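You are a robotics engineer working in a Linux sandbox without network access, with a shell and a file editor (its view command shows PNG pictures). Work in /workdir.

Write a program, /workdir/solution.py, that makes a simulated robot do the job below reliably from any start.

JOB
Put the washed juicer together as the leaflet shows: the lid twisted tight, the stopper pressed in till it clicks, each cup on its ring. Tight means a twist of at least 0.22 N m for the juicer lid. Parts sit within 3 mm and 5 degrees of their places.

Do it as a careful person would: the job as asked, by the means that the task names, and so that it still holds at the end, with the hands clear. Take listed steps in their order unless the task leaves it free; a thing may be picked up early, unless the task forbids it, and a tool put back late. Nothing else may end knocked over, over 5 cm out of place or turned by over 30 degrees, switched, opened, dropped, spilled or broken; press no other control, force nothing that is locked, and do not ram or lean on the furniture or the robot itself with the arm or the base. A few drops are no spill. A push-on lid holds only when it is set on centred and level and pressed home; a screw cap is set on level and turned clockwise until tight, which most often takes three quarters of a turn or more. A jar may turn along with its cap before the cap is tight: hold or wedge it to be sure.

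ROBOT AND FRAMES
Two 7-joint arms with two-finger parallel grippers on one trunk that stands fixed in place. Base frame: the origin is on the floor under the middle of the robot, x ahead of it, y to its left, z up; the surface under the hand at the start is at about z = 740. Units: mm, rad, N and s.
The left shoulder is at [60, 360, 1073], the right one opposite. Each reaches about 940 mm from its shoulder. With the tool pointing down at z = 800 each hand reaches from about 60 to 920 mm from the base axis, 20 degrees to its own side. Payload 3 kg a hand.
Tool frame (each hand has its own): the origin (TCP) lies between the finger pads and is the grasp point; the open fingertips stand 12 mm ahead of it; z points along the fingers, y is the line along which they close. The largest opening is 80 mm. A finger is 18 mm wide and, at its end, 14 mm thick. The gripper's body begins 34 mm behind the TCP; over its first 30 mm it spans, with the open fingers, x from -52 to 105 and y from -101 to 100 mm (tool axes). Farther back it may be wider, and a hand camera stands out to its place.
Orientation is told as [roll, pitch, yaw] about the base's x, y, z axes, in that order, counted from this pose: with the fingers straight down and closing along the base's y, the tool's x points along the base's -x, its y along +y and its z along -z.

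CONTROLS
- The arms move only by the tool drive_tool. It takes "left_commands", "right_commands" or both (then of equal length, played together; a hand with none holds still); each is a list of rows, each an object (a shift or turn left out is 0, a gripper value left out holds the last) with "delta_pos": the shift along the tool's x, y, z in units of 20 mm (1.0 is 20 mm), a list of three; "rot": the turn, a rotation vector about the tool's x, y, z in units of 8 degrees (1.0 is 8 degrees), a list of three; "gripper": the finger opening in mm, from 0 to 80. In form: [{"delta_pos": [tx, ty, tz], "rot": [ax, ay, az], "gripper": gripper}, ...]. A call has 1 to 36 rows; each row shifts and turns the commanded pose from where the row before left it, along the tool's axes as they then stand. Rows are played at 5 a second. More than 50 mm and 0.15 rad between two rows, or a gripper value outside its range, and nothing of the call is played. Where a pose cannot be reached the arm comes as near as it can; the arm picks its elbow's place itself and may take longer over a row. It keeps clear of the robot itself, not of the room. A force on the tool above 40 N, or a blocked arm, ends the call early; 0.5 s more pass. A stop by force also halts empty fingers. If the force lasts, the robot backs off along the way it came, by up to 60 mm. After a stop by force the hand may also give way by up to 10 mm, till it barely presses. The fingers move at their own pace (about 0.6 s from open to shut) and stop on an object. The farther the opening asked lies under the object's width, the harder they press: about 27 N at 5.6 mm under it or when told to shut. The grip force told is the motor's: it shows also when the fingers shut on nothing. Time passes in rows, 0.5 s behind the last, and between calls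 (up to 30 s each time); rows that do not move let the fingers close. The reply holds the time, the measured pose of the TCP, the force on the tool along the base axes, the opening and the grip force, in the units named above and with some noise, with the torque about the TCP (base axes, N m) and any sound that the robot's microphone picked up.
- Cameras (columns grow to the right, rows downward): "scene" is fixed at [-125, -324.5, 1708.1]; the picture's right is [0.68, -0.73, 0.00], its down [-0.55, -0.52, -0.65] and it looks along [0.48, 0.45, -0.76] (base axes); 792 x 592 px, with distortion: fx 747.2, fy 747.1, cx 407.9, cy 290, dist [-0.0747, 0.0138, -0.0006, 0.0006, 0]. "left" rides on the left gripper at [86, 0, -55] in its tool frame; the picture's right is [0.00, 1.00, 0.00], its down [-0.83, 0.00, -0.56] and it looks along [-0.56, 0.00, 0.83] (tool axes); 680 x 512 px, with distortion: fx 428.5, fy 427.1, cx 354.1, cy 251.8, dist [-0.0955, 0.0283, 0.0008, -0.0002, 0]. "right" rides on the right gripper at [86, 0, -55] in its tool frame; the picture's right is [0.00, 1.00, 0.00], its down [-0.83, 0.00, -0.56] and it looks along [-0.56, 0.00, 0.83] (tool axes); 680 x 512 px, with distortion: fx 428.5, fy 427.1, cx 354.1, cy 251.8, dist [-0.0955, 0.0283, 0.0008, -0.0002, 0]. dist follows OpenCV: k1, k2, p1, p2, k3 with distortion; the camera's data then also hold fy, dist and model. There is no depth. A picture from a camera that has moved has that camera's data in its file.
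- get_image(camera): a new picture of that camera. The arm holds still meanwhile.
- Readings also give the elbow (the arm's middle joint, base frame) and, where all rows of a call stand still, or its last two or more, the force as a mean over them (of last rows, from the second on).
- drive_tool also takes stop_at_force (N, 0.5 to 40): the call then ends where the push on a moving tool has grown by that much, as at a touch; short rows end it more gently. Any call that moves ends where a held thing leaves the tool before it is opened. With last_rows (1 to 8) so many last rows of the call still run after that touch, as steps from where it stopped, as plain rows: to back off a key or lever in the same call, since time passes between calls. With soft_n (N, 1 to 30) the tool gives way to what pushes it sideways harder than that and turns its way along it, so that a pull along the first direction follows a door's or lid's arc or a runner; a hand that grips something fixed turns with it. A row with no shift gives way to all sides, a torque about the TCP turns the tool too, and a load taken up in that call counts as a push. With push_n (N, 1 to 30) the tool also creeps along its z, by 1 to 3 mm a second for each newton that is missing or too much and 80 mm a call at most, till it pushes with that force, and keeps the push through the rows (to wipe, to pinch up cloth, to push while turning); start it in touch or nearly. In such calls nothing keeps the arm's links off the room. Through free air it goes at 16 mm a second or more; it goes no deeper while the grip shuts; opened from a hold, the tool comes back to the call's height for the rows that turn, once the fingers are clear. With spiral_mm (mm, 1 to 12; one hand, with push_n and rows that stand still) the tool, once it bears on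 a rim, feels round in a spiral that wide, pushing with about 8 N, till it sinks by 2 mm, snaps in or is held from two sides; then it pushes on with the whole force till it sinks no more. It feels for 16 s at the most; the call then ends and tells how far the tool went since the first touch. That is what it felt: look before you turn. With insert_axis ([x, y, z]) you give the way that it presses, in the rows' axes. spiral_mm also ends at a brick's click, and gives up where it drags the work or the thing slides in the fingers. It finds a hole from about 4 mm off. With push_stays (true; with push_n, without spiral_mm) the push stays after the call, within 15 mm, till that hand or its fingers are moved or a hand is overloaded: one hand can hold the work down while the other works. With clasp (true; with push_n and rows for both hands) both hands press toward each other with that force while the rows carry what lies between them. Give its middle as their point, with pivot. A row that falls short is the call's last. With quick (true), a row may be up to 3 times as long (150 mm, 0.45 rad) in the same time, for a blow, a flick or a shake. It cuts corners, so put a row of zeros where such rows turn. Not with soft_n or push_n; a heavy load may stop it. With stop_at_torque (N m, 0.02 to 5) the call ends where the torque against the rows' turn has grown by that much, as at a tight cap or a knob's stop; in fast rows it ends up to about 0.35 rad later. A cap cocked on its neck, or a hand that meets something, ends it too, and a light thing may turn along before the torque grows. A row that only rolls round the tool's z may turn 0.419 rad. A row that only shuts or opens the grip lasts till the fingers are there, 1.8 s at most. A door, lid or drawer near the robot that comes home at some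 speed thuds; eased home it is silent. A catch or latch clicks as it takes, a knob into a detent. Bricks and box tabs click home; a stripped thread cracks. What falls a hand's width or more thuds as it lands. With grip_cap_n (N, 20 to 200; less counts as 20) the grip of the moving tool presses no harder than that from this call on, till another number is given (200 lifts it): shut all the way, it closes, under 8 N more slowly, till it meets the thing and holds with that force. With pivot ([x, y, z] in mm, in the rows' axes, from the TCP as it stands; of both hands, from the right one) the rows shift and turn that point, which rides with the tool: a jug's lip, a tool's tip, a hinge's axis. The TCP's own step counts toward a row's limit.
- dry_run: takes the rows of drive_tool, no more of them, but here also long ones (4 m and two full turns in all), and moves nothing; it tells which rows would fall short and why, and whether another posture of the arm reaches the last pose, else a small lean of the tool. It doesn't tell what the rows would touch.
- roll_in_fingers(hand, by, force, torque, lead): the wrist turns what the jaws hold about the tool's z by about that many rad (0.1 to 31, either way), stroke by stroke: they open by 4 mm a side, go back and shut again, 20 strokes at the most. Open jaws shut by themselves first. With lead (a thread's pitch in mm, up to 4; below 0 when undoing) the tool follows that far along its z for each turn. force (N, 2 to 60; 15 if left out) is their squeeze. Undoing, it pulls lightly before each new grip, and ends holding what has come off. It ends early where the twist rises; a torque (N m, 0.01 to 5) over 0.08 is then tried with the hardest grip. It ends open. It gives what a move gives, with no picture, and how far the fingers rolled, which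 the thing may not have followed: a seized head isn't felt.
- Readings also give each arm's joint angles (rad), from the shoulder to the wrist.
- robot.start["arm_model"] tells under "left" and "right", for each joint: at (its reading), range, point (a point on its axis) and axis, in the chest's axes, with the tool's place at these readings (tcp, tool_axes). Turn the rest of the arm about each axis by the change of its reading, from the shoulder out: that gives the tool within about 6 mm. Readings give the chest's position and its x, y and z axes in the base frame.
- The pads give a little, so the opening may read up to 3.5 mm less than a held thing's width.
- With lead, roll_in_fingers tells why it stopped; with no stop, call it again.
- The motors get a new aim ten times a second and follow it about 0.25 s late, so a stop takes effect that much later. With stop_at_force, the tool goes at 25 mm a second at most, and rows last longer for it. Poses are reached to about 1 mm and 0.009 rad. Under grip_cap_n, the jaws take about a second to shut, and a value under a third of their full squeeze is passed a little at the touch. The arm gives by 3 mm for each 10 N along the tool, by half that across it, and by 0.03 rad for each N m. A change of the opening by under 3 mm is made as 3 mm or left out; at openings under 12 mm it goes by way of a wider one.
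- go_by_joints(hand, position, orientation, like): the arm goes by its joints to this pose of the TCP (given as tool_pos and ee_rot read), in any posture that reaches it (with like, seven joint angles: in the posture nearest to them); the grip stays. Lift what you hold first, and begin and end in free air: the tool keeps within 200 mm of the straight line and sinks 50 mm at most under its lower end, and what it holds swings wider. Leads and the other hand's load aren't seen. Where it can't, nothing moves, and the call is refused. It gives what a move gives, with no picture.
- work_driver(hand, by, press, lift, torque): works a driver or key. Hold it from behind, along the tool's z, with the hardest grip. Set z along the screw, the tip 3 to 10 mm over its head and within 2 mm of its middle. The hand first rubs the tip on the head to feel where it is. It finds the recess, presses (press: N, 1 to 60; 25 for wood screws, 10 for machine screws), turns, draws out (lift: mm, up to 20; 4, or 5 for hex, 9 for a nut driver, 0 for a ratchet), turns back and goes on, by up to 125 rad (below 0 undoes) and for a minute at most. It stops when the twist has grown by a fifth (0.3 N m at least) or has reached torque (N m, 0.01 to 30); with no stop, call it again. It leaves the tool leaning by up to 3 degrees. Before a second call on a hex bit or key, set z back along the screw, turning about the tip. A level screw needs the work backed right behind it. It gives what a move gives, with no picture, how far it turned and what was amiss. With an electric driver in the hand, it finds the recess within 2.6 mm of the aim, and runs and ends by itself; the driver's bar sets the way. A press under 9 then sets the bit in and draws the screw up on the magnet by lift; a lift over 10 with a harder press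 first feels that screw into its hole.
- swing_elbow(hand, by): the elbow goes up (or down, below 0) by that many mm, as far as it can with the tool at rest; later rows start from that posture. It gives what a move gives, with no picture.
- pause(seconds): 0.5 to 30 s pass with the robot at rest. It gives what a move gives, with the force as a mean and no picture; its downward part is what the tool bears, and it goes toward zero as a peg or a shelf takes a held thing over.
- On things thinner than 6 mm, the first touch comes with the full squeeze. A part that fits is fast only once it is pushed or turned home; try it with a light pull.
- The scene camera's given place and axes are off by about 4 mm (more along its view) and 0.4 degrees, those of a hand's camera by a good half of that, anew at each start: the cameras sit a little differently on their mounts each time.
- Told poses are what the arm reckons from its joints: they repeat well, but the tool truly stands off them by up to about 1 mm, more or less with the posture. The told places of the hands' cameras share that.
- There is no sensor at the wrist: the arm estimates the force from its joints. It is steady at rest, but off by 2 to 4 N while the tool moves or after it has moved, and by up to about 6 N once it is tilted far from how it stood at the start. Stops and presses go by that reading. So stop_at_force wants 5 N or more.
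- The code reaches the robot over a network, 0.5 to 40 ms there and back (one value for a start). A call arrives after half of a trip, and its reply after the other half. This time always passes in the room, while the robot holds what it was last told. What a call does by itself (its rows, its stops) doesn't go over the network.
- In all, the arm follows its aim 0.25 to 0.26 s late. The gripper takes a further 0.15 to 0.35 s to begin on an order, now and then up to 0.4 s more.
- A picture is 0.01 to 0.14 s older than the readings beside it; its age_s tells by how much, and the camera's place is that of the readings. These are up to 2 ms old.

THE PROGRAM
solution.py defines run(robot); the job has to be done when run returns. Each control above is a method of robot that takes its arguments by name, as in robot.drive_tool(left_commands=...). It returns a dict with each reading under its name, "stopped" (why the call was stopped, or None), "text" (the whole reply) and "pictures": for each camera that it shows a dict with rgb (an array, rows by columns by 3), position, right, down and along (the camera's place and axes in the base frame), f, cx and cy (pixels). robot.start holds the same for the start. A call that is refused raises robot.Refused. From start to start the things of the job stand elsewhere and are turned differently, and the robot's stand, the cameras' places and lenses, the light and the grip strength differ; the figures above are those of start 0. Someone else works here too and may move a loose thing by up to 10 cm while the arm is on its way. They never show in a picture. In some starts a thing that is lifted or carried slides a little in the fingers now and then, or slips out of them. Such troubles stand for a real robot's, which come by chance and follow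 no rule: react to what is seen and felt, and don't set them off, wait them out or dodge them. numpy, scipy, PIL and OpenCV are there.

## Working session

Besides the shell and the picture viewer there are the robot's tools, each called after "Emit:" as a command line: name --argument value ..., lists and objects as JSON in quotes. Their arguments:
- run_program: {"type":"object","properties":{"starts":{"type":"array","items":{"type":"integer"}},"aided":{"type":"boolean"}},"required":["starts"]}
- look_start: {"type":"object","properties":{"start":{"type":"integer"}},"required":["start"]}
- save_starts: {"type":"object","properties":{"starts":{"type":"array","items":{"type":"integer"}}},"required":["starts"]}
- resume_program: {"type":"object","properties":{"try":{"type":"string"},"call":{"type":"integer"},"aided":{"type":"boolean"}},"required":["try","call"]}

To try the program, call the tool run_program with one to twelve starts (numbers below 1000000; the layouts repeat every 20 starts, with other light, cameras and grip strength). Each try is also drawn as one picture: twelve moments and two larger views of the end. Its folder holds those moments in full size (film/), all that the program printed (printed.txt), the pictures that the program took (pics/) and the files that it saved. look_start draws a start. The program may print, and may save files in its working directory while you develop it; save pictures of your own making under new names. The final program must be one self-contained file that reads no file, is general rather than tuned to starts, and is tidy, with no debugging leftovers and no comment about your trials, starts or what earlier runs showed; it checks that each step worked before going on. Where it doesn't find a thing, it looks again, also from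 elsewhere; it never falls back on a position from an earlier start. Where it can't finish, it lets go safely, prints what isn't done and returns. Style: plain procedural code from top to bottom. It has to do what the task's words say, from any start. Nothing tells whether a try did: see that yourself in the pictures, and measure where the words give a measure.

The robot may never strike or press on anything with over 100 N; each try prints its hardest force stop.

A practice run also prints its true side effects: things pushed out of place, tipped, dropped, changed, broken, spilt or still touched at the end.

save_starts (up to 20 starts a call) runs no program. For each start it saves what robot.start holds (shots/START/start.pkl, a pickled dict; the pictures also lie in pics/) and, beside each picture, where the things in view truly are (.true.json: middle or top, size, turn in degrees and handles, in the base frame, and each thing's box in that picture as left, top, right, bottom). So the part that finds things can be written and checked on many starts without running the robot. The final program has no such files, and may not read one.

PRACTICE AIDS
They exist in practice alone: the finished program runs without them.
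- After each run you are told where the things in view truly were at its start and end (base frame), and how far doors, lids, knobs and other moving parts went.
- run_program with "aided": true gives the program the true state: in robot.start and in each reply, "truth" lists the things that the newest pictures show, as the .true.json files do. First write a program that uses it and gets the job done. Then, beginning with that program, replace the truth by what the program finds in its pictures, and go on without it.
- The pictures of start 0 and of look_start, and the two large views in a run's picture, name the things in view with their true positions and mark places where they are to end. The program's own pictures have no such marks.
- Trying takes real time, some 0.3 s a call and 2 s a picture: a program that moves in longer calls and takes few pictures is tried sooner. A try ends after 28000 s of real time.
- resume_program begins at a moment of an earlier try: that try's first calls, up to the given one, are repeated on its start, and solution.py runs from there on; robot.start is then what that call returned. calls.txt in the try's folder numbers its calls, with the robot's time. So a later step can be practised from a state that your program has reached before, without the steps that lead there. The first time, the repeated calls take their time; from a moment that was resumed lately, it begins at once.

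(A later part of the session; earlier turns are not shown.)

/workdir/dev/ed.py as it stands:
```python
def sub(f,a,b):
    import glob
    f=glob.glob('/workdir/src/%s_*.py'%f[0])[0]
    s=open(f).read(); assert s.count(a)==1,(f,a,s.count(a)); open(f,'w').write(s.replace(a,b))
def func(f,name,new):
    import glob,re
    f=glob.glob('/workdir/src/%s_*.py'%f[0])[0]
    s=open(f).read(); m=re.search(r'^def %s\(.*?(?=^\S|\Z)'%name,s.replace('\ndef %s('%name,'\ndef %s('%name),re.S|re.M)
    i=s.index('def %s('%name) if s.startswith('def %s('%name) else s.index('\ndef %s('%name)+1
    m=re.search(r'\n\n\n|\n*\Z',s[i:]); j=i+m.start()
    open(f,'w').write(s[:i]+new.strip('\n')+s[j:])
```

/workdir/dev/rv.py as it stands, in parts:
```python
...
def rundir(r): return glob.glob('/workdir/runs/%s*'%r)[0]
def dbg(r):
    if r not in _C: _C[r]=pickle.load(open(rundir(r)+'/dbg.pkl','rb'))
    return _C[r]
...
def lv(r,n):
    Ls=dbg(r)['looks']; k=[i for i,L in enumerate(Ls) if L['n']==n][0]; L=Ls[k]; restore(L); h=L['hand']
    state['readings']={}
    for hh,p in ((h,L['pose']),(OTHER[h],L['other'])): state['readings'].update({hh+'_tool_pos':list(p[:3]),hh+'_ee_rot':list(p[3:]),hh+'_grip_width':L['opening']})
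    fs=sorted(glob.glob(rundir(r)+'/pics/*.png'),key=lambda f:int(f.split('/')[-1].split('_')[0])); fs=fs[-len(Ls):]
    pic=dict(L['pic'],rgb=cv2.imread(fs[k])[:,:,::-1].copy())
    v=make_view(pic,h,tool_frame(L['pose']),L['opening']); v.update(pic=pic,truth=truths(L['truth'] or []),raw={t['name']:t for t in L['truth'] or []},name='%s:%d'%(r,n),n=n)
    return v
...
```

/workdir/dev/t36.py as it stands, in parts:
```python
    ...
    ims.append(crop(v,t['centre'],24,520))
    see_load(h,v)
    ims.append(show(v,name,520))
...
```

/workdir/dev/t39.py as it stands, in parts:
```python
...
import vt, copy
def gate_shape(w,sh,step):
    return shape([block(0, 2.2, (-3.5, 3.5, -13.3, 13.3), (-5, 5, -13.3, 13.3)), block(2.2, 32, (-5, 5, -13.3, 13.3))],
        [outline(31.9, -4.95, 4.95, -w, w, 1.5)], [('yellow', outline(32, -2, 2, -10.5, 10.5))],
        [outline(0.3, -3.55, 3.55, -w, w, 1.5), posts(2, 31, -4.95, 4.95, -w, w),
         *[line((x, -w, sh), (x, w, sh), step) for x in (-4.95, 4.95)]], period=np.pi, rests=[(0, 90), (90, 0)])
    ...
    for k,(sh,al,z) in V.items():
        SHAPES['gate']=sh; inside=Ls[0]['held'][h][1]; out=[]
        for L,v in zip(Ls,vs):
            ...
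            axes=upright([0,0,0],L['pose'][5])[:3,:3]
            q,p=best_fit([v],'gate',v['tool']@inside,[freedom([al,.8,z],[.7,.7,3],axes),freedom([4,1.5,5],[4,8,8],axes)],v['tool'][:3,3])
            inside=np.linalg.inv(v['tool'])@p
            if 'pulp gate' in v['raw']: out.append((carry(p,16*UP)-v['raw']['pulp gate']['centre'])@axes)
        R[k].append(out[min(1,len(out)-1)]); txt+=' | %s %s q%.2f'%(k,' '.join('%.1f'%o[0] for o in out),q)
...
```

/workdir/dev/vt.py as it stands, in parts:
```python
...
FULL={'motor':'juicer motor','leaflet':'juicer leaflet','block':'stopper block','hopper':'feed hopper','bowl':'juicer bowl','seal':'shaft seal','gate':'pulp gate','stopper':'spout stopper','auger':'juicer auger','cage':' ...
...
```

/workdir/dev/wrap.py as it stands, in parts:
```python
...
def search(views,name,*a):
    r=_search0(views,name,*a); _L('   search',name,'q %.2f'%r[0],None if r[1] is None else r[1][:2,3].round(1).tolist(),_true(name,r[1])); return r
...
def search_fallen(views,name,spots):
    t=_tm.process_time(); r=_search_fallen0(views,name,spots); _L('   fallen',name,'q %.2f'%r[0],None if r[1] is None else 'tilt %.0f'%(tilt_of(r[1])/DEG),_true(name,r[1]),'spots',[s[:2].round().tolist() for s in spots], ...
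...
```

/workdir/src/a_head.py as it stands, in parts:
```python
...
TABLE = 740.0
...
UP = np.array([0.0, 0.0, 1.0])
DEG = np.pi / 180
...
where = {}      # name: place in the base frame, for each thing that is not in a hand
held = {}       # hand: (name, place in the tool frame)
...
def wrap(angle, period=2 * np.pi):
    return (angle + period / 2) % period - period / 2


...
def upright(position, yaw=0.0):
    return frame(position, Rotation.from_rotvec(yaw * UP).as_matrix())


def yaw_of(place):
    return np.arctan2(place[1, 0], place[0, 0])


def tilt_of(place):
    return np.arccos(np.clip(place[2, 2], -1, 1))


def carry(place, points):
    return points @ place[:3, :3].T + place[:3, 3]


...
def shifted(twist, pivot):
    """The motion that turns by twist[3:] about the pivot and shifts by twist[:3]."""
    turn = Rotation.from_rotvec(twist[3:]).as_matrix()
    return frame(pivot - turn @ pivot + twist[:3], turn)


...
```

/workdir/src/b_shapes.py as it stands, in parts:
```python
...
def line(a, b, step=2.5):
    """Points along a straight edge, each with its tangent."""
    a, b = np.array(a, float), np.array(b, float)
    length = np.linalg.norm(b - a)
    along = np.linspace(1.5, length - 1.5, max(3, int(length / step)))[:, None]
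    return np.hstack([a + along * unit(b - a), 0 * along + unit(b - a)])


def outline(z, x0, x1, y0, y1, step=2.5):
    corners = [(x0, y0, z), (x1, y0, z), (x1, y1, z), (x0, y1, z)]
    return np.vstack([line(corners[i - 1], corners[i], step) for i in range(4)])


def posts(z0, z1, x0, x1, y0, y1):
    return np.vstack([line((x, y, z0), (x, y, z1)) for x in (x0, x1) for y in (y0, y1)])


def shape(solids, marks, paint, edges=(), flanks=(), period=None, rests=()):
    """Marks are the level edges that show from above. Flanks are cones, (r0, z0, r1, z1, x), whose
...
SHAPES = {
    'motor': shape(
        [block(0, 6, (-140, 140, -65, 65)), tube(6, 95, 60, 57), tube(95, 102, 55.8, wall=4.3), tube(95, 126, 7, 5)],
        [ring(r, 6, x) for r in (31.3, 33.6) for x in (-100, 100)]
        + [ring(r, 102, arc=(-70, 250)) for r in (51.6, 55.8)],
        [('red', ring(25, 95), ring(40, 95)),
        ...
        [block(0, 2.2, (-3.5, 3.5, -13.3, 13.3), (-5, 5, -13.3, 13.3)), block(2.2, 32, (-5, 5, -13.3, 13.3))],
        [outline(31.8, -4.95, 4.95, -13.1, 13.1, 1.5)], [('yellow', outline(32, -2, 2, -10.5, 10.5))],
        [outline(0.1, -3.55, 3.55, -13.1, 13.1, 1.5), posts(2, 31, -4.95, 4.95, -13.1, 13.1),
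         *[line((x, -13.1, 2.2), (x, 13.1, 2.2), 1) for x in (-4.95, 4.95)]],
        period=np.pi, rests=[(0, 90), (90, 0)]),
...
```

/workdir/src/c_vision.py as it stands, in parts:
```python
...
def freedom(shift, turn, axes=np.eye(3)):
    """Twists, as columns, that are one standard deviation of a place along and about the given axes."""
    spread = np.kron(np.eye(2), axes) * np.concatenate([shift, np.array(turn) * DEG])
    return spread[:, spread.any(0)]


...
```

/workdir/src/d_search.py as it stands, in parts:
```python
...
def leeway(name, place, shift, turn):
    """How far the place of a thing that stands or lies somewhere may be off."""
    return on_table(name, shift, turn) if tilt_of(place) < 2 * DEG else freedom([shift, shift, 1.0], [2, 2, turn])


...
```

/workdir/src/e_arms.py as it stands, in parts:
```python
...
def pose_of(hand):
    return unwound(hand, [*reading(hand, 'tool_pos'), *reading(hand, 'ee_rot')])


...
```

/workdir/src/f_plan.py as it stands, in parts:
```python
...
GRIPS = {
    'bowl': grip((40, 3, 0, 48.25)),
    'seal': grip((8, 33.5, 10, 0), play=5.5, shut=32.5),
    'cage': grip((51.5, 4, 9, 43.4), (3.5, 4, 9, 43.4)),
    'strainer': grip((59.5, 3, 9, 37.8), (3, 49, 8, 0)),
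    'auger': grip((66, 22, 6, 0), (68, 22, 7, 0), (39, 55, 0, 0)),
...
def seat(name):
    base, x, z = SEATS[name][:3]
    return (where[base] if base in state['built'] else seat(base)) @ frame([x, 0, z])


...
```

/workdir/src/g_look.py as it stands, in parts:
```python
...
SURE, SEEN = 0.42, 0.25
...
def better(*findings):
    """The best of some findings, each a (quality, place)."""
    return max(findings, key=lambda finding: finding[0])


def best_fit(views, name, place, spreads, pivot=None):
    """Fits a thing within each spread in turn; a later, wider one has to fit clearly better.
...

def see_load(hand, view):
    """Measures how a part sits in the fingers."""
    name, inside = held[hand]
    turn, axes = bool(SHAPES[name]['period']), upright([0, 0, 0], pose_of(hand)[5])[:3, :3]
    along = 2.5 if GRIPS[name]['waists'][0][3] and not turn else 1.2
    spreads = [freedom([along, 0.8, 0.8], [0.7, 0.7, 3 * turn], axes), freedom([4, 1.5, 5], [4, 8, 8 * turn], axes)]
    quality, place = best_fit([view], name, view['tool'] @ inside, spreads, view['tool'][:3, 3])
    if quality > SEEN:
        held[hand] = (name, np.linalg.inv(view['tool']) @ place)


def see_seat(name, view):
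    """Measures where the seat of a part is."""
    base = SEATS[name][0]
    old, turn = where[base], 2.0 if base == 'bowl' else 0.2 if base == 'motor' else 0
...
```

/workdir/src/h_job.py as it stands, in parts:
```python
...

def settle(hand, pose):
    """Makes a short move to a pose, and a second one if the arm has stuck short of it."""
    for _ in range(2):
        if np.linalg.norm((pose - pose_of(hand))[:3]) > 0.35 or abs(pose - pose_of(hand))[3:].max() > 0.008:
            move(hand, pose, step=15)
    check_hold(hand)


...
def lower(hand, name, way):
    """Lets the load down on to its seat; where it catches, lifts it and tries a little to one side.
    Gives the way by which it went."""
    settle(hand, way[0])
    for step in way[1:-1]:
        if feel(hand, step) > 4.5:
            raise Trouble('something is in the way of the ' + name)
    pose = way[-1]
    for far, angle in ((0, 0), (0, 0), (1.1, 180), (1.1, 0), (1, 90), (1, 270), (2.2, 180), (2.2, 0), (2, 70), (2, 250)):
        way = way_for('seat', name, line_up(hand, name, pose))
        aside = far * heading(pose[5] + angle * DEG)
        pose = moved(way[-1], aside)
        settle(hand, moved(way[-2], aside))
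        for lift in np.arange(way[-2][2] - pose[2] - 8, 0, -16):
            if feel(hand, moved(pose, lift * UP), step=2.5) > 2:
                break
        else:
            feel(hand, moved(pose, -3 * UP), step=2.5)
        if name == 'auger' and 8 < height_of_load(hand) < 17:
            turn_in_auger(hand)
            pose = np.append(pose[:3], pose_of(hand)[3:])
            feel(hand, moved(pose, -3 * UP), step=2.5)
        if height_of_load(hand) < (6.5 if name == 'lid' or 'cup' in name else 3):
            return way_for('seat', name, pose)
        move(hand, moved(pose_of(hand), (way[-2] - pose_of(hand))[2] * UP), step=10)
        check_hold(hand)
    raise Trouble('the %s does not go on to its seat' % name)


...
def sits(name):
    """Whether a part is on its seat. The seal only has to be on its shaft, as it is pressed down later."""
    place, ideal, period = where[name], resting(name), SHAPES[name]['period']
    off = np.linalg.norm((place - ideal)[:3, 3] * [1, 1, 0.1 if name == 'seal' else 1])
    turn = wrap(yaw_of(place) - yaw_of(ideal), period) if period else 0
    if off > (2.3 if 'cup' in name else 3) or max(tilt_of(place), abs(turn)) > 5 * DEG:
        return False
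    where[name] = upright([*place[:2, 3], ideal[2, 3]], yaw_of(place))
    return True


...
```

```bash
cd /workdir/dev && cat > t40.py <<'E'
"""right_way_up under variants of the gate's shape"""
from rv import *
import re
src=open('t39.py').read(); exec(src[src.index('def gate_shape'):src.index('V={')])
V={'old':SHAPES['gate'],'12.8 2.0 1.5':gate_shape(12.8,2.0,1.5),'12.8 2.0 1':gate_shape(12.8,2.0,1),'13.1 2.0 1.5':gate_shape(13.1,2.0,1.5)}
for r in sorted(glob.glob('/workdir/runs/0[23]*/log.txt')):
    ls=open(r).read().split('\n'); r=r.split('/')[-2]
    for a,b in zip(ls,ls[1:]):
        if 'fit gate' in a and 'fit gate' in b and a.split()[0]==b.split()[0]:
            n=int(a.split()[0]); Ls=dbg(r)['looks']; k=[i for i,L in enumerate(Ls) if L['n']==n][0]
            vs=[lv(r,L['n']) for L in Ls[k-2:k+1]]; where.pop('gate',None)
            SHAPES['gate']=V['old']; spot=np.append(carry(Ls[k]['where']['gate'],16*UP)[:2],TABLE)
            place=better(search(vs,'gate',spot[:2]-25,spot[:2]+25),search_fallen(vs,'gate',[spot]))[1]
            t=vs[-1]['raw'].get('pulp gate'); txt=''
            turned = place @ shifted(np.array([0, 0, 0, 0, np.pi, 0]), SHAPES['gate']['middle'])
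            for nm,sh in V.items():
                SHAPES['gate']=sh
                f=[best_fit(vs,'gate',w,[leeway('gate',w,1.5,2)],carry(w,16*UP))[0] for w in (place,turned)]; txt+=' | %s %.2f %.2f'%(nm,*f)
            print(r,n,'tilt %.0f yaw %.0f'%(tilt_of(place)/DEG,yaw_of(place)/DEG),'true',t and (t['tilt'],t['yaw']),txt,flush=True)
E
export OMP_NUM_THREADS=1 OPENBLAS_NUM_THREADS=1; timeout 550 python t40.py 2>&1 | tail -30
```

```text
026_start57 89 tilt 90 yaw 64 true (90, -93.0)  | old 0.78 0.57 | 12.8 2.0 1.5 0.79 0.62 | 12.8 2.0 1 0.78 0.63 | 13.1 2.0 1.5 0.78 0.63
026_start57 138 tilt 90 yaw 83 true (90, -45.0)  | old 0.79 0.57 | 12.8 2.0 1.5 0.75 0.62 | 12.8 2.0 1 0.75 0.57 | 13.1 2.0 1.5 0.78 0.64
026_start57 176 tilt 90 yaw -49 true (90, -75.0)  | old 0.82 0.57 | 12.8 2.0 1.5 0.82 0.64 | 12.8 2.0 1 0.82 0.60 | 13.1 2.0 1.5 0.83 0.65
026_start57 215 tilt 90 yaw 69 true (90, -45.0)  | old 0.80 0.58 | 12.8 2.0 1.5 0.78 0.64 | 12.8 2.0 1 0.76 0.58 | 13.1 2.0 1.5 0.80 0.66
026_start57 255 tilt 90 yaw 6 true (90, -60.0)  | old 0.78 0.66 | 12.8 2.0 1.5 0.78 0.69 | 12.8 2.0 1 0.76 0.65 | 13.1 2.0 1.5 0.80 0.71
026_start57 299 tilt 89 yaw 2 true (90, -45.0)  | old 0.78 0.59 | 12.8 2.0 1.5 0.74 0.61 | 12.8 2.0 1 0.72 0.56 | 13.1 2.0 1.5 0.79 0.64
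026_start57 340 tilt 90 yaw -17 true (90, -60.0)  | old 0.81 0.67 | 12.8 2.0 1.5 0.78 0.70 | 12.8 2.0 1 0.77 0.65 | 13.1 2.0 1.5 0.81 0.73
026_start57 381 tilt 90 yaw 50 true (90, -75.0)  | old 0.80 0.63 | 12.8 2.0 1.5 0.83 0.68 | 12.8 2.0 1 0.83 0.64 | 13.1 2.0 1.5 0.82 0.66
026_start57 426 tilt 0 yaw 0 true (0, 0.0)  | old 0.89 0.75 | 12.8 2.0 1.5 0.86 0.69 | 12.8 2.0 1 0.86 0.71 | 13.1 2.0 1.5 0.88 0.70
028_start61 289 tilt 0 yaw 53 true (180, 53.0)  | old 0.82 0.83 | 12.8 2.0 1.5 0.79 0.77 | 12.8 2.0 1 0.80 0.79 | 13.1 2.0 1.5 0.80 0.80
028_start61 331 tilt 0 yaw 0 true None  | old 0.82 0.86 | 12.8 2.0 1.5 0.81 0.82 | 12.8 2.0 1 0.81 0.83 | 13.1 2.0 1.5 0.80 0.82
028_start63 316 tilt 90 yaw 13 true (90, -149.0)  | old 0.65 0.61 | 12.8 2.0 1.5 0.70 0.65 | 12.8 2.0 1 0.67 0.61 | 13.1 2.0 1.5 0.68 0.65
028_start63 347 tilt 90 yaw -0 true (90, 6.0)  | old 0.68 0.62 | 12.8 2.0 1.5 0.74 0.68 | 12.8 2.0 1 0.71 0.63 | 13.1 2.0 1.5 0.72 0.67
028_start69 335 tilt 0 yaw 97 true (0, 98.0)  | old 0.86 0.67 | 12.8 2.0 1.5 0.82 0.65 | 12.8 2.0 1 0.83 0.67 | 13.1 2.0 1.5 0.85 0.64
028_start85 89 tilt 91 yaw -33 true (90, -86.0)  | old 0.65 0.58 | 12.8 2.0 1.5 0.71 0.65 | 12.8 2.0 1 0.68 0.62 | 13.1 2.0 1.5 0.71 0.64
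031_start61 343 tilt 90 yaw 6 true (90, 32.0)  | old 0.75 0.63 | 12.8 2.0 1.5 0.80 0.66 | 12.8 2.0 1 0.78 0.61 | 13.1 2.0 1.5 0.81 0.67
031_start61 402 tilt 0 yaw 148 true (0, -32.0)  | old 0.85 0.70 | 12.8 2.0 1.5 0.78 0.64 | 12.8 2.0 1 0.80 0.67 | 13.1 2.0 1.5 0.84 0.66
031_start63 393 tilt 92 yaw 79 true (91, -91.0)  | old 0.78 0.56 | 12.8 2.0 1.5 0.78 0.61 | 12.8 2.0 1 0.77 0.61 | 13.1 2.0 1.5 0.80 0.62
031_start85 117 tilt 90 yaw -97 true (90, -133.0)  | old 0.76 0.64 | 12.8 2.0 1.5 0.76 0.68 | 12.8 2.0 1 0.74 0.62 | 13.1 2.0 1.5 0.78 0.71
031_start85 151 tilt 90 yaw -41 true (90, -133.0)  | old 0.70 0.66 | 12.8 2.0 1.5 0.74 0.69 | 12.8 2.0 1 0.71 0.67 | 13.1 2.0 1.5 0.75 0.70
031_start85 445 tilt 91 yaw 29 true (90, -133.0)  | old 0.60 0.60 | 12.8 2.0 1.5 0.60 0.63 | 12.8 2.0 1 0.59 0.59 | 13.1 2.0 1.5 0.62 0.65
031_start85 478 tilt 91 yaw 63 true (90, -133.0)  | old 0.68 0.63 | 12.8 2.0 1.5 0.63 0.63 | 12.8 2.0 1 0.67 0.57 | 13.1 2.0 1.5 0.69 0.65
031_start85 513 tilt 90 yaw 95 true (90, -133.0)  | old 0.65 0.64 | 12.8 2.0 1.5 0.63 0.60 | 12.8 2.0 1 0.58 0.64 | 13.1 2.0 1.5 0.66 0.66
031_start85 548 tilt 91 yaw 33 true (90, -133.0)  | old 0.63 0.62 | 12.8 2.0 1.5 0.63 0.62 | 12.8 2.0 1 0.62 0.56 | 13.1 2.0 1.5 0.62 0.63
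031_start85 584 tilt 90 yaw 98 true (90, -133.0)  | old 0.70 0.68 | 12.8 2.0 1.5 0.67 0.66 | 12.8 2.0 1 0.63 0.67 | 13.1 2.0 1.5 0.69 0.67
031_start85 619 tilt 90 yaw 69 true (90, -133.0)  | old 0.66 0.67 | 12.8 2.0 1.5 0.70 0.67 | 12.8 2.0 1 0.64 0.63 | 13.1 2.0 1.5 0.67 0.67
```

```bash
cd /workdir/dev && python - <<'E'
import re
s=open('t39.py').read()
s=re.sub(r"^V=.*$","V={'z%.3f'%z:(np.diag([1,.972,z,1]),1.2,.8) for z in (1.005,1.012,1.02)}",s,flags=re.M)
s=s.replace("SHAPES['gate']=sh; ","").replace("v['tool']@inside,","v['tool']@inside@sh,").replace("inside=np.linalg.inv(v['tool'])@p","p=p@np.linalg.inv(sh); inside=np.linalg.inv(v['tool'])@p")
open('t39.py','w').write(s)
E
export OMP_NUM_THREADS=1 OPENBLAS_NUM_THREADS=1; python t39.py $(ls ../runs | grep -E '^0(2[0-9]|3[0-9])_' | while read r; do [ -f ../runs/$r/dbg.pkl ] && echo $r; done) 2>&1 | tail -40
```

```text
020_start40  | z1.005 0.6 0.4 -0.5 q0.62 | z1.012 1.0 0.8 -0.0 q0.63 | z1.020 1.4 1.3 0.4 q0.63
020_start42  | z1.005 -0.7 0.6 q0.63 | z1.012 -0.3 -0.5 q0.65 | z1.020 -0.0 -0.1 q0.67
020_start44  | z1.005 1.1 1.4 1.1 q0.62 | z1.012 1.5 0.2 -0.4 q0.67 | z1.020 1.9 0.7 0.2 q0.68
020_start45  | z1.005 -8.6 -5.2 -4.6 q0.51 | z1.012 -1.3 -1.3 -1.5 q0.57 | z1.020 -7.8 -4.1 -3.4 q0.50
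028_start66  | z1.005 0.3 0.6 0.8 q0.67 | z1.012 0.7 1.0 1.2 q0.68 | z1.020 -0.9 -0.9 -0.7 q0.63
028_start67  | z1.005 -1.1 -0.2 q0.81 | z1.012 -0.8 0.3 q0.82 | z1.020 -0.3 0.8 q0.82
028_start69  | z1.005 -0.4 -1.0 q0.60 | z1.012 -0.0 -0.6 q0.61 | z1.020 0.3 -0.0 q0.62
028_start70  | z1.005 1.7 1.2 0.4 q0.71 | z1.012 2.1 1.6 0.8 q0.72 | z1.020 2.5 2.1 1.3 q0.73
028_start71  | z1.005 -0.4 -0.2 q0.78 | z1.012 -0.0 0.3 q0.79 | z1.020 -1.0 0.7 q0.78
031_start61  | z1.005 -0.4 -0.5 0.1 q0.52 | z1.012 -0.0 -0.0 0.5 q0.52 | z1.020 0.4 0.4 -1.2 q0.54
031_start66  | z1.005 -1.4 0.4 -0.2 q0.72 | z1.012 -1.0 0.9 0.2 q0.73 | z1.020 -0.5 1.3 0.7 q0.73
031_start67  | z1.005 -0.1 0.0 q0.62 | z1.012 0.3 0.3 q0.62 | z1.020 0.8 0.7 q0.62
031_start72  | z1.005 -0.6 -0.2 q0.71 | z1.012 -0.2 0.3 q0.72 | z1.020 0.2 0.8 q0.72
033_start105  | z1.005 -0.1 -0.5 q0.76 | z1.012 0.3 -0.0 q0.76 | z1.020 0.7 0.5 q0.76
033_start106  | z1.005 -3.1 -3.3 -3.9 q0.65 | z1.012 -2.6 -2.7 -3.2 q0.65 | z1.020 -2.2 -2.1 -2.5 q0.66
033_start107  | z1.005 0.5 -0.1 q0.75 | z1.012 -1.1 0.3 q0.75 | z1.020 -0.6 0.8 q0.74
033_start110  | z1.005 -1.0 -2.5 -2.5 q0.63 | z1.012 -0.6 -1.7 -2.0 q0.63 | z1.020 -0.2 -1.3 -1.2 q0.64
033_start112  | z1.005 -0.6 -0.8 -0.8 q0.71 | z1.012 -2.5 -0.6 -0.3 q0.72 | z1.020 -1.8 -0.0 0.2 q0.72
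z1.005 [-0.54  0.19  0.22] [1.59 0.71 0.42]
z1.012 [-0.08  0.41 -0.06] [1.   0.83 0.37]
z1.020 [ 0.09  0.15 -0.44] [1.39 0.73 0.41]
```

```bash
cd /workdir/dev && python - <<'E'
import re
s=open('t39.py').read()
s=re.sub(r"^V=.*$","""def g2(w,z,step): return shape(SHAPES['gate']['solids'],[outline(31.9,-4.95,4.95,-w,w,1.5)],[('yellow', outline(32, -2, 2, -10.5, 10.5))],[posts(2,31,-4.95,4.95,-w,w)]+([line((x,-w,z),(x,w,z),step) for x in(-4.95,4.95)] if z else []),period=np.pi)
V={'none':(g2(12.7,0,0),1.2,.8),'1.6':(g2(12.7,1.6,1.5),1.2,.8),'1.6 few':(g2(12.7,1.6,3),1.2,.8),'1.9 few':(g2(12.7,1.9,3),1.2,.8)}""",s,flags=re.M)
s=s.replace("inside=Ls[0]","SHAPES['gate']=sh; inside=Ls[0]").replace("v['tool']@inside@sh,","v['tool']@inside,").replace("p=p@np.linalg.inv(sh); ","")
open('t39.py','w').write(s)
E
export OMP_NUM_THREADS=1 OPENBLAS_NUM_THREADS=1; python t39.py $(ls ../runs | grep -E '^0(2[0-9]|3[0-9])_' | while read r; do [ -f ../runs/$r/dbg.pkl ] && echo $r; done) 2>&1 | tail -40
```

```text
020_start40  | none 0.7 0.5 0.3 q0.58 | 1.6 -0.1 -0.5 -1.2 q0.61 | 1.6 few 0.0 -0.4 -0.2 q0.58 | 1.9 few 0.8 0.4 -0.2 q0.55
020_start42  | none -0.7 0.5 q0.78 | 1.6 -0.1 0.1 q0.80 | 1.6 few -0.2 0.2 q0.79 | 1.9 few -0.6 -0.2 q0.76
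020_start44  | none 1.5 1.8 1.3 q0.78 | 1.6 1.9 0.9 0.4 q0.81 | 1.6 few 1.8 1.0 0.5 q0.79 | 1.9 few 1.4 0.6 -0.1 q0.76
020_start45  | none -16.2 -16.0 -16.3 q0.61 | 1.6 -7.9 -3.0 -3.1 q0.53 | 1.6 few -16.9 -16.6 -16.8 q0.57 | 1.9 few -17.1 -16.7 -16.9 q0.56
028_start66  | none 0.7 1.0 1.2 q0.74 | 1.6 -0.5 -0.4 -0.3 q0.75 | 1.6 few -0.3 -0.2 -0.1 q0.73 | 1.9 few -0.2 -0.5 -1.0 q0.70
028_start67  | none -0.6 0.3 q0.74 | 1.6 -0.2 0.8 q0.79 | 1.6 few -0.2 0.7 q0.77 | 1.9 few -0.7 0.2 q0.77
028_start69  | none -0.7 0.1 q0.74 | 1.6 -1.1 -1.6 q0.72 | 1.6 few -1.0 -0.8 q0.70 | 1.9 few -1.5 -2.2 q0.68
028_start70  | none 2.2 1.9 1.5 q0.72 | 1.6 2.3 2.1 1.2 q0.70 | 1.6 few 2.2 2.0 1.3 q0.71 | 1.9 few 1.9 1.5 0.9 q0.69
028_start71  | none -0.2 -0.0 q0.74 | 1.6 0.4 0.6 q0.77 | 1.6 few 0.3 0.5 q0.75 | 1.9 few -0.1 0.0 q0.76
031_start61  | none -0.3 -0.2 0.2 q0.60 | 1.6 -1.0 -1.6 -1.2 q0.66 | 1.6 few -0.9 -1.3 -1.0 q0.63 | 1.9 few -0.8 -1.3 -1.4 q0.57
031_start66  | none 0.5 0.7 -0.0 q0.78 | 1.6 -0.2 -0.3 -1.0 q0.80 | 1.6 few -0.1 -0.1 -0.9 q0.78 | 1.9 few -0.4 -0.8 -1.5 q0.75
031_start67  | none 0.2 0.3 q0.69 | 1.6 0.7 -0.7 q0.70 | 1.6 few 0.6 -0.4 q0.68 | 1.9 few 0.2 -0.2 q0.66
031_start72  | none -0.6 0.1 q0.64 | 1.6 -1.3 -1.0 q0.69 | 1.6 few -1.2 -0.9 q0.65 | 1.9 few -0.4 0.1 q0.65
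033_start105  | none -0.1 -0.4 q0.74 | 1.6 -0.8 -1.7 q0.77 | 1.6 few -0.7 -1.6 q0.75 | 1.9 few 0.2 -0.2 q0.72
033_start106  | none -1.2 -0.6 -1.1 q0.74 | 1.6 -2.0 -1.8 -2.3 q0.78 | 1.6 few -1.9 -1.6 -2.2 q0.76 | 1.9 few -2.3 -2.2 -2.9 q0.73
033_start107  | none 0.4 0.1 q0.71 | 1.6 -0.4 -1.1 q0.73 | 1.6 few -0.3 -1.0 q0.70 | 1.9 few 0.1 -0.5 q0.67
033_start110  | none -0.6 0.1 0.2 q0.72 | 1.6 -0.2 -1.0 -0.9 q0.76 | 1.6 few -0.5 -0.8 -0.7 q0.73 | 1.9 few -0.7 -1.2 -1.4 q0.71
033_start112  | none -0.2 -0.2 -0.2 q0.76 | 1.6 -1.3 -1.8 -1.7 q0.76 | 1.6 few -1.1 -1.5 -1.5 q0.74 | 1.9 few -0.7 -0.9 -1.1 q0.74
none [-0.56  0.25  0.3 ] [3.79 0.59 0.79]
1.6 [-0.68  0.12  0.3 ] [1.19 0.81 0.5 ]
1.6 few [-1.27  0.25  0.5 ] [3.83 0.59 0.82]
1.9 few [-1.34  0.29  0.53] [3.82 0.6  0.82]
```

```bash
cd /workdir/dev && cat > _e.py <<'E'
from ed import *
sub('b','''        [outline(31.8, -4.95, 4.95, -13.1, 13.1, 1.5)], [('yellow', outline(32, -2, 2, -10.5, 10.5))],
        [outline(0.1, -3.55, 3.55, -13.1, 13.1, 1.5), posts(2, 31, -4.95, 4.95, -13.1, 13.1),
         *[line((x, -13.1, 2.2), (x, 13.1, 2.2), 1) for x in (-4.95, 4.95)]],''','''        [outline(31.9, -4.95, 4.95, -12.8, 12.8, 1.5)], [('yellow', outline(32, -2, 2, -10.5, 10.5))],
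        [outline(0.3, -3.55, 3.55, -12.8, 12.8, 1.5), posts(2, 31, -4.95, 4.95, -12.8, 12.8),
         *[line((x, -12.8, 2), (x, 12.8, 2), 1.5) for x in (-4.95, 4.95)]],''')
func('g','see_load','''def see_load(hand, view):
    """Measures how a part sits in the fingers; if it has slid, till the result stays the same."""
    name = held[hand][0]
    turn, axes = bool(SHAPES[name]['period']), upright([0, 0, 0], pose_of(hand)[5])[:3, :3]
    along = 2.5 if GRIPS[name]['waists'][0][3] and not turn else 1.2
    spreads = [freedom([along, 0.8, 0.8], [0.7, 0.7, 3 * turn], axes), freedom([4, 1.5, 6], [4, 8, 8 * turn], axes)]
    for _ in range(4):
        old = view['tool'] @ held[hand][1]
        quality, place = best_fit([view], name, old, spreads, view['tool'][:3, 3])
        if quality > SEEN:
            held[hand] = (name, np.linalg.inv(view['tool']) @ place)
        if quality > SEEN and np.linalg.norm((place - old)[:3, 3]) < 3.5:
            return
''')
sub('h','''    off = np.linalg.norm((place - ideal)[:3, 3] * [1, 1, 0.1 if name == 'seal' else 1])
    turn = wrap(yaw_of(place) - yaw_of(ideal), period) if period else 0
    if off > (2.3 if 'cup' in name else 3) or max(tilt_of(place), abs(turn)) > 5 * DEG:
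''','''    off = np.linalg.norm((place - ideal)[:3, 3] * ([0.6, 0.6, 0.07] if name == 'seal' else 1))
    turn = wrap(yaw_of(place) - yaw_of(ideal), period) if period else 0
    if off > (2.3 if 'cup' in name else 3) or max(tilt_of(place), abs(turn)) > (25 if name == 'seal' else 5) * DEG:
''')
sub('h','''    for far, angle in ((0, 0), (0, 0), (1.1, 180), (1.1, 0), (1, 90), (1, 270), (2.2, 180), (2.2, 0), (2, 70), (2, 250)):''','''    for far, angle in RETRIES:''')
sub('h','''def settle(hand, pose):''','''# How far, and in which direction from the hand's heading, a part that catches is tried off its seat.
RETRIES = [(0, 0), (0, 0), (1.2, 180), (1.2, 0), (2.4, 180), (2.4, 0), (1.2, 90), (1.2, 270), (3.6, 180), (3.6, 0),
           (2.2, 70), (2.2, 250)]


def settle(hand, pose):''')
E
python _e.py; cat > t41.py <<'E'
"""see_load again on all logged first line-ups; prints those that moved or are off"""
from rv import *
import re
for r in sys.argv[1:]:
    ls=open(rundir(r)+'/log.txt').read().split('\n')
    for i,l in enumerate(ls):
        m=re.match(r'\s*(\d+) +[\d.]+ +fit (.*) q ([\d.]+) moved (\[.*?\]) .*ERR (\[.*?\]).*age 0',l)
        if not m or 'line_up' not in ls[i-1]: continue
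        if np.linalg.norm(eval(m[4]))<3.5 and np.linalg.norm(eval(m[5]))<3.5: continue
        v=lv(r,int(m[1])); h=v['hand']; name=m[2]; see_load(h,v); p=v['tool']@held[h][1]; t=v['raw'][FULL[name]]
        c=carry(p,np.array([-2.7,-3.3,0] if name=='bowl' else [0,0,0.])+SHAPES[name]['height']/2*UP)
        print(r,m[1],name,'was q',m[3],'moved',m[4],'err',m[5],'now',(c-t['centre']).round(1),'tilt %.0f true %d'%(tilt_of(p)/DEG,t['tilt']),flush=True)
E
export OMP_NUM_THREADS=1 OPENBLAS_NUM_THREADS=1; timeout 560 python t41.py $(ls ../runs | grep -E '^0(2[0-9]|3[0-9])_' | while read r; do [ -f ../runs/$r/dbg.pkl ] && echo $r; done) 2>&1 | tail -60
```

```text
028_start66 791 juice cup was q 0.57 moved [0.0, -0.0, 0.0] err [-1.8, -2.8, 3.3] now [-1.8 -2.8  3.3] tilt 0 true 0
028_start66 797 juice cup was q 0.40 moved [-0.0, -0.1, 0.0] err [-2.6, -2.5, 3.1] now [-2.6 -2.5  3.1] tilt 0 true 0
028_start66 831 juice cup was q 0.77 moved [-1.0, 1.1, 2.7] err [-1.9, -2.4, 2.2] now [-1.9 -2.4  2.2] tilt 2 true 0
028_start66 836 juice cup was q 0.59 moved [0.1, 0.1, 0.6] err [-2.3, -2.4, 2.4] now [-2.3 -2.4  2.4] tilt 0 true 1
028_start66 842 juice cup was q 0.47 moved [0.0, 0.0, 0.1] err [-2.1, -1.7, 3.4] now [-2.1 -1.7  3.4] tilt 0 true 1
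028_start66 848 juice cup was q 0.51 moved [0.0, 0.0, 0.0] err [-2.2, -1.7, 3.3] now [-2.2 -1.7  3.3] tilt 0 true 1
028_start66 854 juice cup was q 0.43 moved [0.0, 0.0, 0.0] err [-1.6, -2.1, 3.5] now [-1.6 -2.1  3.5] tilt 0 true 1
028_start66 860 juice cup was q 0.54 moved [0.0, -0.0, 0.0] err [-2.1, -2.3, 3.5] now [-2.1 -2.3  3.5] tilt 0 true 1
028_start66 866 juice cup was q 0.54 moved [-0.0, -0.0, 0.0] err [-1.9, -2.3, 3.0] now [-1.9 -2.3  3. ] tilt 0 true 1
028_start66 872 juice cup was q 0.41 moved [-0.0, 0.0, 0.0] err [-2.2, -2.6, 3.1] now [-2.2 -2.6  3.1] tilt 0 true 0
028_start66 906 juice cup was q 0.76 moved [-0.9, 1.6, 2.6] err [-1.9, -2.2, 2.5] now [-1.9 -2.2  2.5] tilt 1 true 1
028_start66 911 juice cup was q 0.38 moved [0.0, 0.2, 0.6] err [-1.6, -1.6, 3.2] now [-1.6 -1.5  3.2] tilt 0 true 1
028_start66 917 juice cup was q 0.51 moved [0.0, 0.1, 0.1] err [-2.1, -2.1, 3.3] now [-2.1 -2.1  3.3] tilt 0 true 1
028_start66 923 juice cup was q 0.44 moved [0.0, 0.0, 0.0] err [-1.9, -1.7, 3.3] now [-1.9 -1.7  3.3] tilt 0 true 1
028_start66 929 juice cup was q 0.33 moved [0.0, -0.0, -0.0] err [-2.1, -2.5, 3.4] now [-2.1 -2.5  3.4] tilt 0 true 1
028_start66 935 juice cup was q 0.45 moved [0.0, 0.0, 0.0] err [-1.8, -2.2, 3.1] now [-1.8 -2.2  3.1] tilt 0 true 0
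028_start66 940 juice cup was q 0.50 moved [-0.0, -0.0, 0.0] err [-2.4, -2.1, 3.2] now [-2.4 -2.1  3.2] tilt 0 true 0
028_start66 946 juice cup was q 0.39 moved [-0.1, 0.0, 0.1] err [-2.7, -2.7, 3.1] now [-2.7 -2.7  3.1] tilt 0 true 0
028_start66 980 juice cup was q 0.76 moved [-2.0, 0.6, 2.8] err [-2.0, -2.5, 2.7] now [-2.  -2.5  2.7] tilt 2 true 1
028_start66 985 juice cup was q 0.41 moved [0.0, 0.2, 0.4] err [-2.7, -1.5, 3.0] now [-2.7 -1.5  3. ] tilt 0 true 1
028_start66 991 juice cup was q 0.48 moved [0.0, 0.1, 0.1] err [-2.8, -2.4, 2.4] now [-2.8 -2.4  2.4] tilt 0 true 1
028_start66 997 juice cup was q 0.51 moved [0.0, 0.1, 0.0] err [-2.3, -1.8, 3.2] now [-2.3 -1.8  3.2] tilt 0 true 1
028_start66 1003 juice cup was q 0.37 moved [-0.0, -0.0, 0.0] err [-2.6, -2.4, 3.5] now [-2.6 -2.4  3.5] tilt 0 true 1
028_start66 1009 juice cup was q 0.57 moved [0.0, -0.0, 0.0] err [-2.1, -2.0, 3.2] now [-2.1 -2.   3.2] tilt 0 true 1
028_start66 1015 juice cup was q 0.56 moved [-0.2, 0.3, 0.0] err [-2.3, -1.9, 3.4] now [-2.3 -1.9  3.4] tilt 0 true 0
028_start66 1021 juice cup was q 0.52 moved [0.4, 0.2, 0.0] err [-1.8, -1.7, 3.4] now [-1.8 -1.7  3.4] tilt 0 true 1
028_start66 1055 juice cup was q 0.78 moved [-1.2, 1.7, 2.6] err [-2.2, -2.6, 2.2] now [-2.2 -2.6  2.2] tilt 1 true 1
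028_start66 1060 juice cup was q 0.35 moved [0.1, 0.3, 0.5] err [-1.9, -1.7, 2.5] now [-1.9 -1.7  2.5] tilt 0 true 1
028_start66 1064 juice cup was q 0.36 moved [0.0, 0.0, 0.1] err [-2.6, -1.5, 2.6] now [-2.6 -1.5  2.6] tilt 0 true 1
028_start66 1070 juice cup was q 0.34 moved [0.0, -0.0, 0.0] err [-2.2, -1.8, 3.4] now [-2.2 -1.8  3.4] tilt 0 true 1
028_start66 1076 juice cup was q 0.26 moved [0.0, -0.0, 0.0] err [-2.5, -2.2, 3.3] now [-2.5 -2.2  3.3] tilt 0 true 1
028_start66 1082 juice cup was q 0.38 moved [0.0, 0.0, 0.0] err [-2.0, -2.0, 3.4] now [-2.  -2.   3.4] tilt 0 true 1
028_start66 1088 juice cup was q 0.47 moved [0.0, -0.0, 0.0] err [-2.3, -2.6, 3.2] now [-2.3 -2.6  3.2] tilt 0 true 1
028_start66 1094 juice cup was q 0.33 moved [-0.0, -0.1, 0.0] err [-2.7, -2.7, 3.0] now [-2.7 -2.7  3. ] tilt 0 true 0
028_start66 1127 juice cup was q 0.76 moved [-1.3, 2.1, 2.6] err [-1.5, -2.1, 2.1] now [-1.5 -2.   2.4] tilt 2 true 1
028_start66 1132 juice cup was q 0.35 moved [0.1, 0.3, 0.6] err [-2.3, -2.3, 2.5] now [-2.3 -2.3  2.5] tilt 0 true 1
028_start66 1138 juice cup was q 0.54 moved [0.0, 0.1, 0.1] err [-2.0, -2.2, 2.6] now [-2.  -2.2  2.6] tilt 0 true 2
028_start66 1144 juice cup was q 0.52 moved [-0.0, -0.0, 0.1] err [-2.5, -2.3, 3.1] now [-2.5 -2.3  3.1] tilt 0 true 1
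028_start66 1150 juice cup was q 0.29 moved [-0.0, -0.0, 0.0] err [-2.2, -2.2, 3.2] now [-2.2 -2.2  3.2] tilt 0 true 0
028_start66 1156 juice cup was q 0.43 moved [0.0, -0.0, 0.0] err [-2.2, -2.1, 3.0] now [-2.2 -2.1  3. ] tilt 0 true 0
028_start66 1162 juice cup was q 0.47 moved [0.0, 0.0, -0.0] err [-1.8, -2.3, 3.1] now [-1.8 -2.3  3.1] tilt 0 true 0
028_start66 1168 juice cup was q 0.46 moved [-0.0, -0.0, 0.0] err [-2.8, -2.3, 3.3] now [-2.8 -2.3  3.3] tilt 0 true 1
031_start66 408 gate was q 0.66 moved [0.2, 0.0, 0.0] err [-0.2, -3.0, 1.9] now [ 0.1 -2.   1.5] tilt 1 true 1
031_start66 420 gate was q 0.66 moved [0.0, -0.0, 0.0] err [-0.5, -3.2, 1.5] now [-0.2 -2.2  1.2] tilt 1 true 0
031_start66 426 gate was q 0.65 moved [-0.0, -0.0, 0.0] err [-0.7, -2.9, 1.9] now [-0.1 -0.9  1.2] tilt 1 true 1
031_start66 431 gate was q 0.65 moved [-0.0, -0.0, 0.0] err [0.2, -2.9, 2.1] now [ 0.7 -0.9  1.3] tilt 0 true 1
031_start72 271 strainer was q 0.71 moved [-1.6, 0.2, -5.3] err [-1.1, -0.1, 1.4] now [-0.9 -0.3  1.2] tilt 1 true 1
033_start106 362 gate was q 0.72 moved [-0.5, -1.6, 1.5] err [-1.2, -3.6, 1.5] now [-0.7 -2.9  1.1] tilt 1 true 2
033_start106 366 gate was q 0.66 moved [-0.0, -0.7, 0.2] err [-0.6, -3.9, 1.1] now [-0.  -1.8  0.4] tilt 0 true 1
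033_start106 372 gate was q 0.63 moved [0.1, 0.0, -0.0] err [-1.0, -4.4, 1.6] now [-0.7 -3.3  1.2] tilt 1 true 1
033_start106 378 gate was q 0.63 moved [-0.0, 0.1, -0.0] err [-0.6, -3.6, 1.6] now [-0.1 -2.1  1.1] tilt 1 true 1
033_start106 384 gate was q 0.63 moved [0.1, -0.0, 0.0] err [-0.4, -3.4, 1.9] now [-0.1 -2.3  1.5] tilt 1 true 1
033_start106 389 gate was q 0.62 moved [0.0, -0.1, 0.0] err [-0.3, -3.8, 1.4] now [ 0.1 -2.6  1. ] tilt 0 true 1
033_start106 395 gate was q 0.63 moved [0.0, 0.1, -0.0] err [-0.4, -4.2, 1.7] now [-0.  -2.9  1.2] tilt 1 true 1
033_start106 401 gate was q 0.63 moved [-0.1, -0.0, 0.0] err [-1.2, -3.8, 1.7] now [-0.5 -1.6  0.9] tilt 0 true 1
033_start106 510 hopper was q 0.83 moved [-0.5, 1.6, -5.1] err [-0.1, 0.3, 0.9] now [-0.   0.2  0.7] tilt 1 true 1
033_start107 607 juice cup was q 0.34 moved [4.2, -7.9, -10.9] err [0.1, 1.3, 10.6] now [ 0.5  0.5 -0.1] tilt 5 true 5
033_start110 425 gate was q 0.61 moved [-0.0, -0.0, 0.0] err [0.1, -3.5, 1.6] now [ 0.8 -1.8  0.9] tilt 1 true 1
033_start110 435 gate was q 0.61 moved [0.0, 0.0, -0.0] err [-0.3, -3.4, 1.7] now [-0.1 -2.4  1.4] tilt 1 true 1
033_start110 450 gate was q 0.59 moved [-0.1, -0.8, 0.2] err [-0.3, -3.9, 1.2] now [ 0.5 -2.1  0.5] tilt 0 true 0
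```

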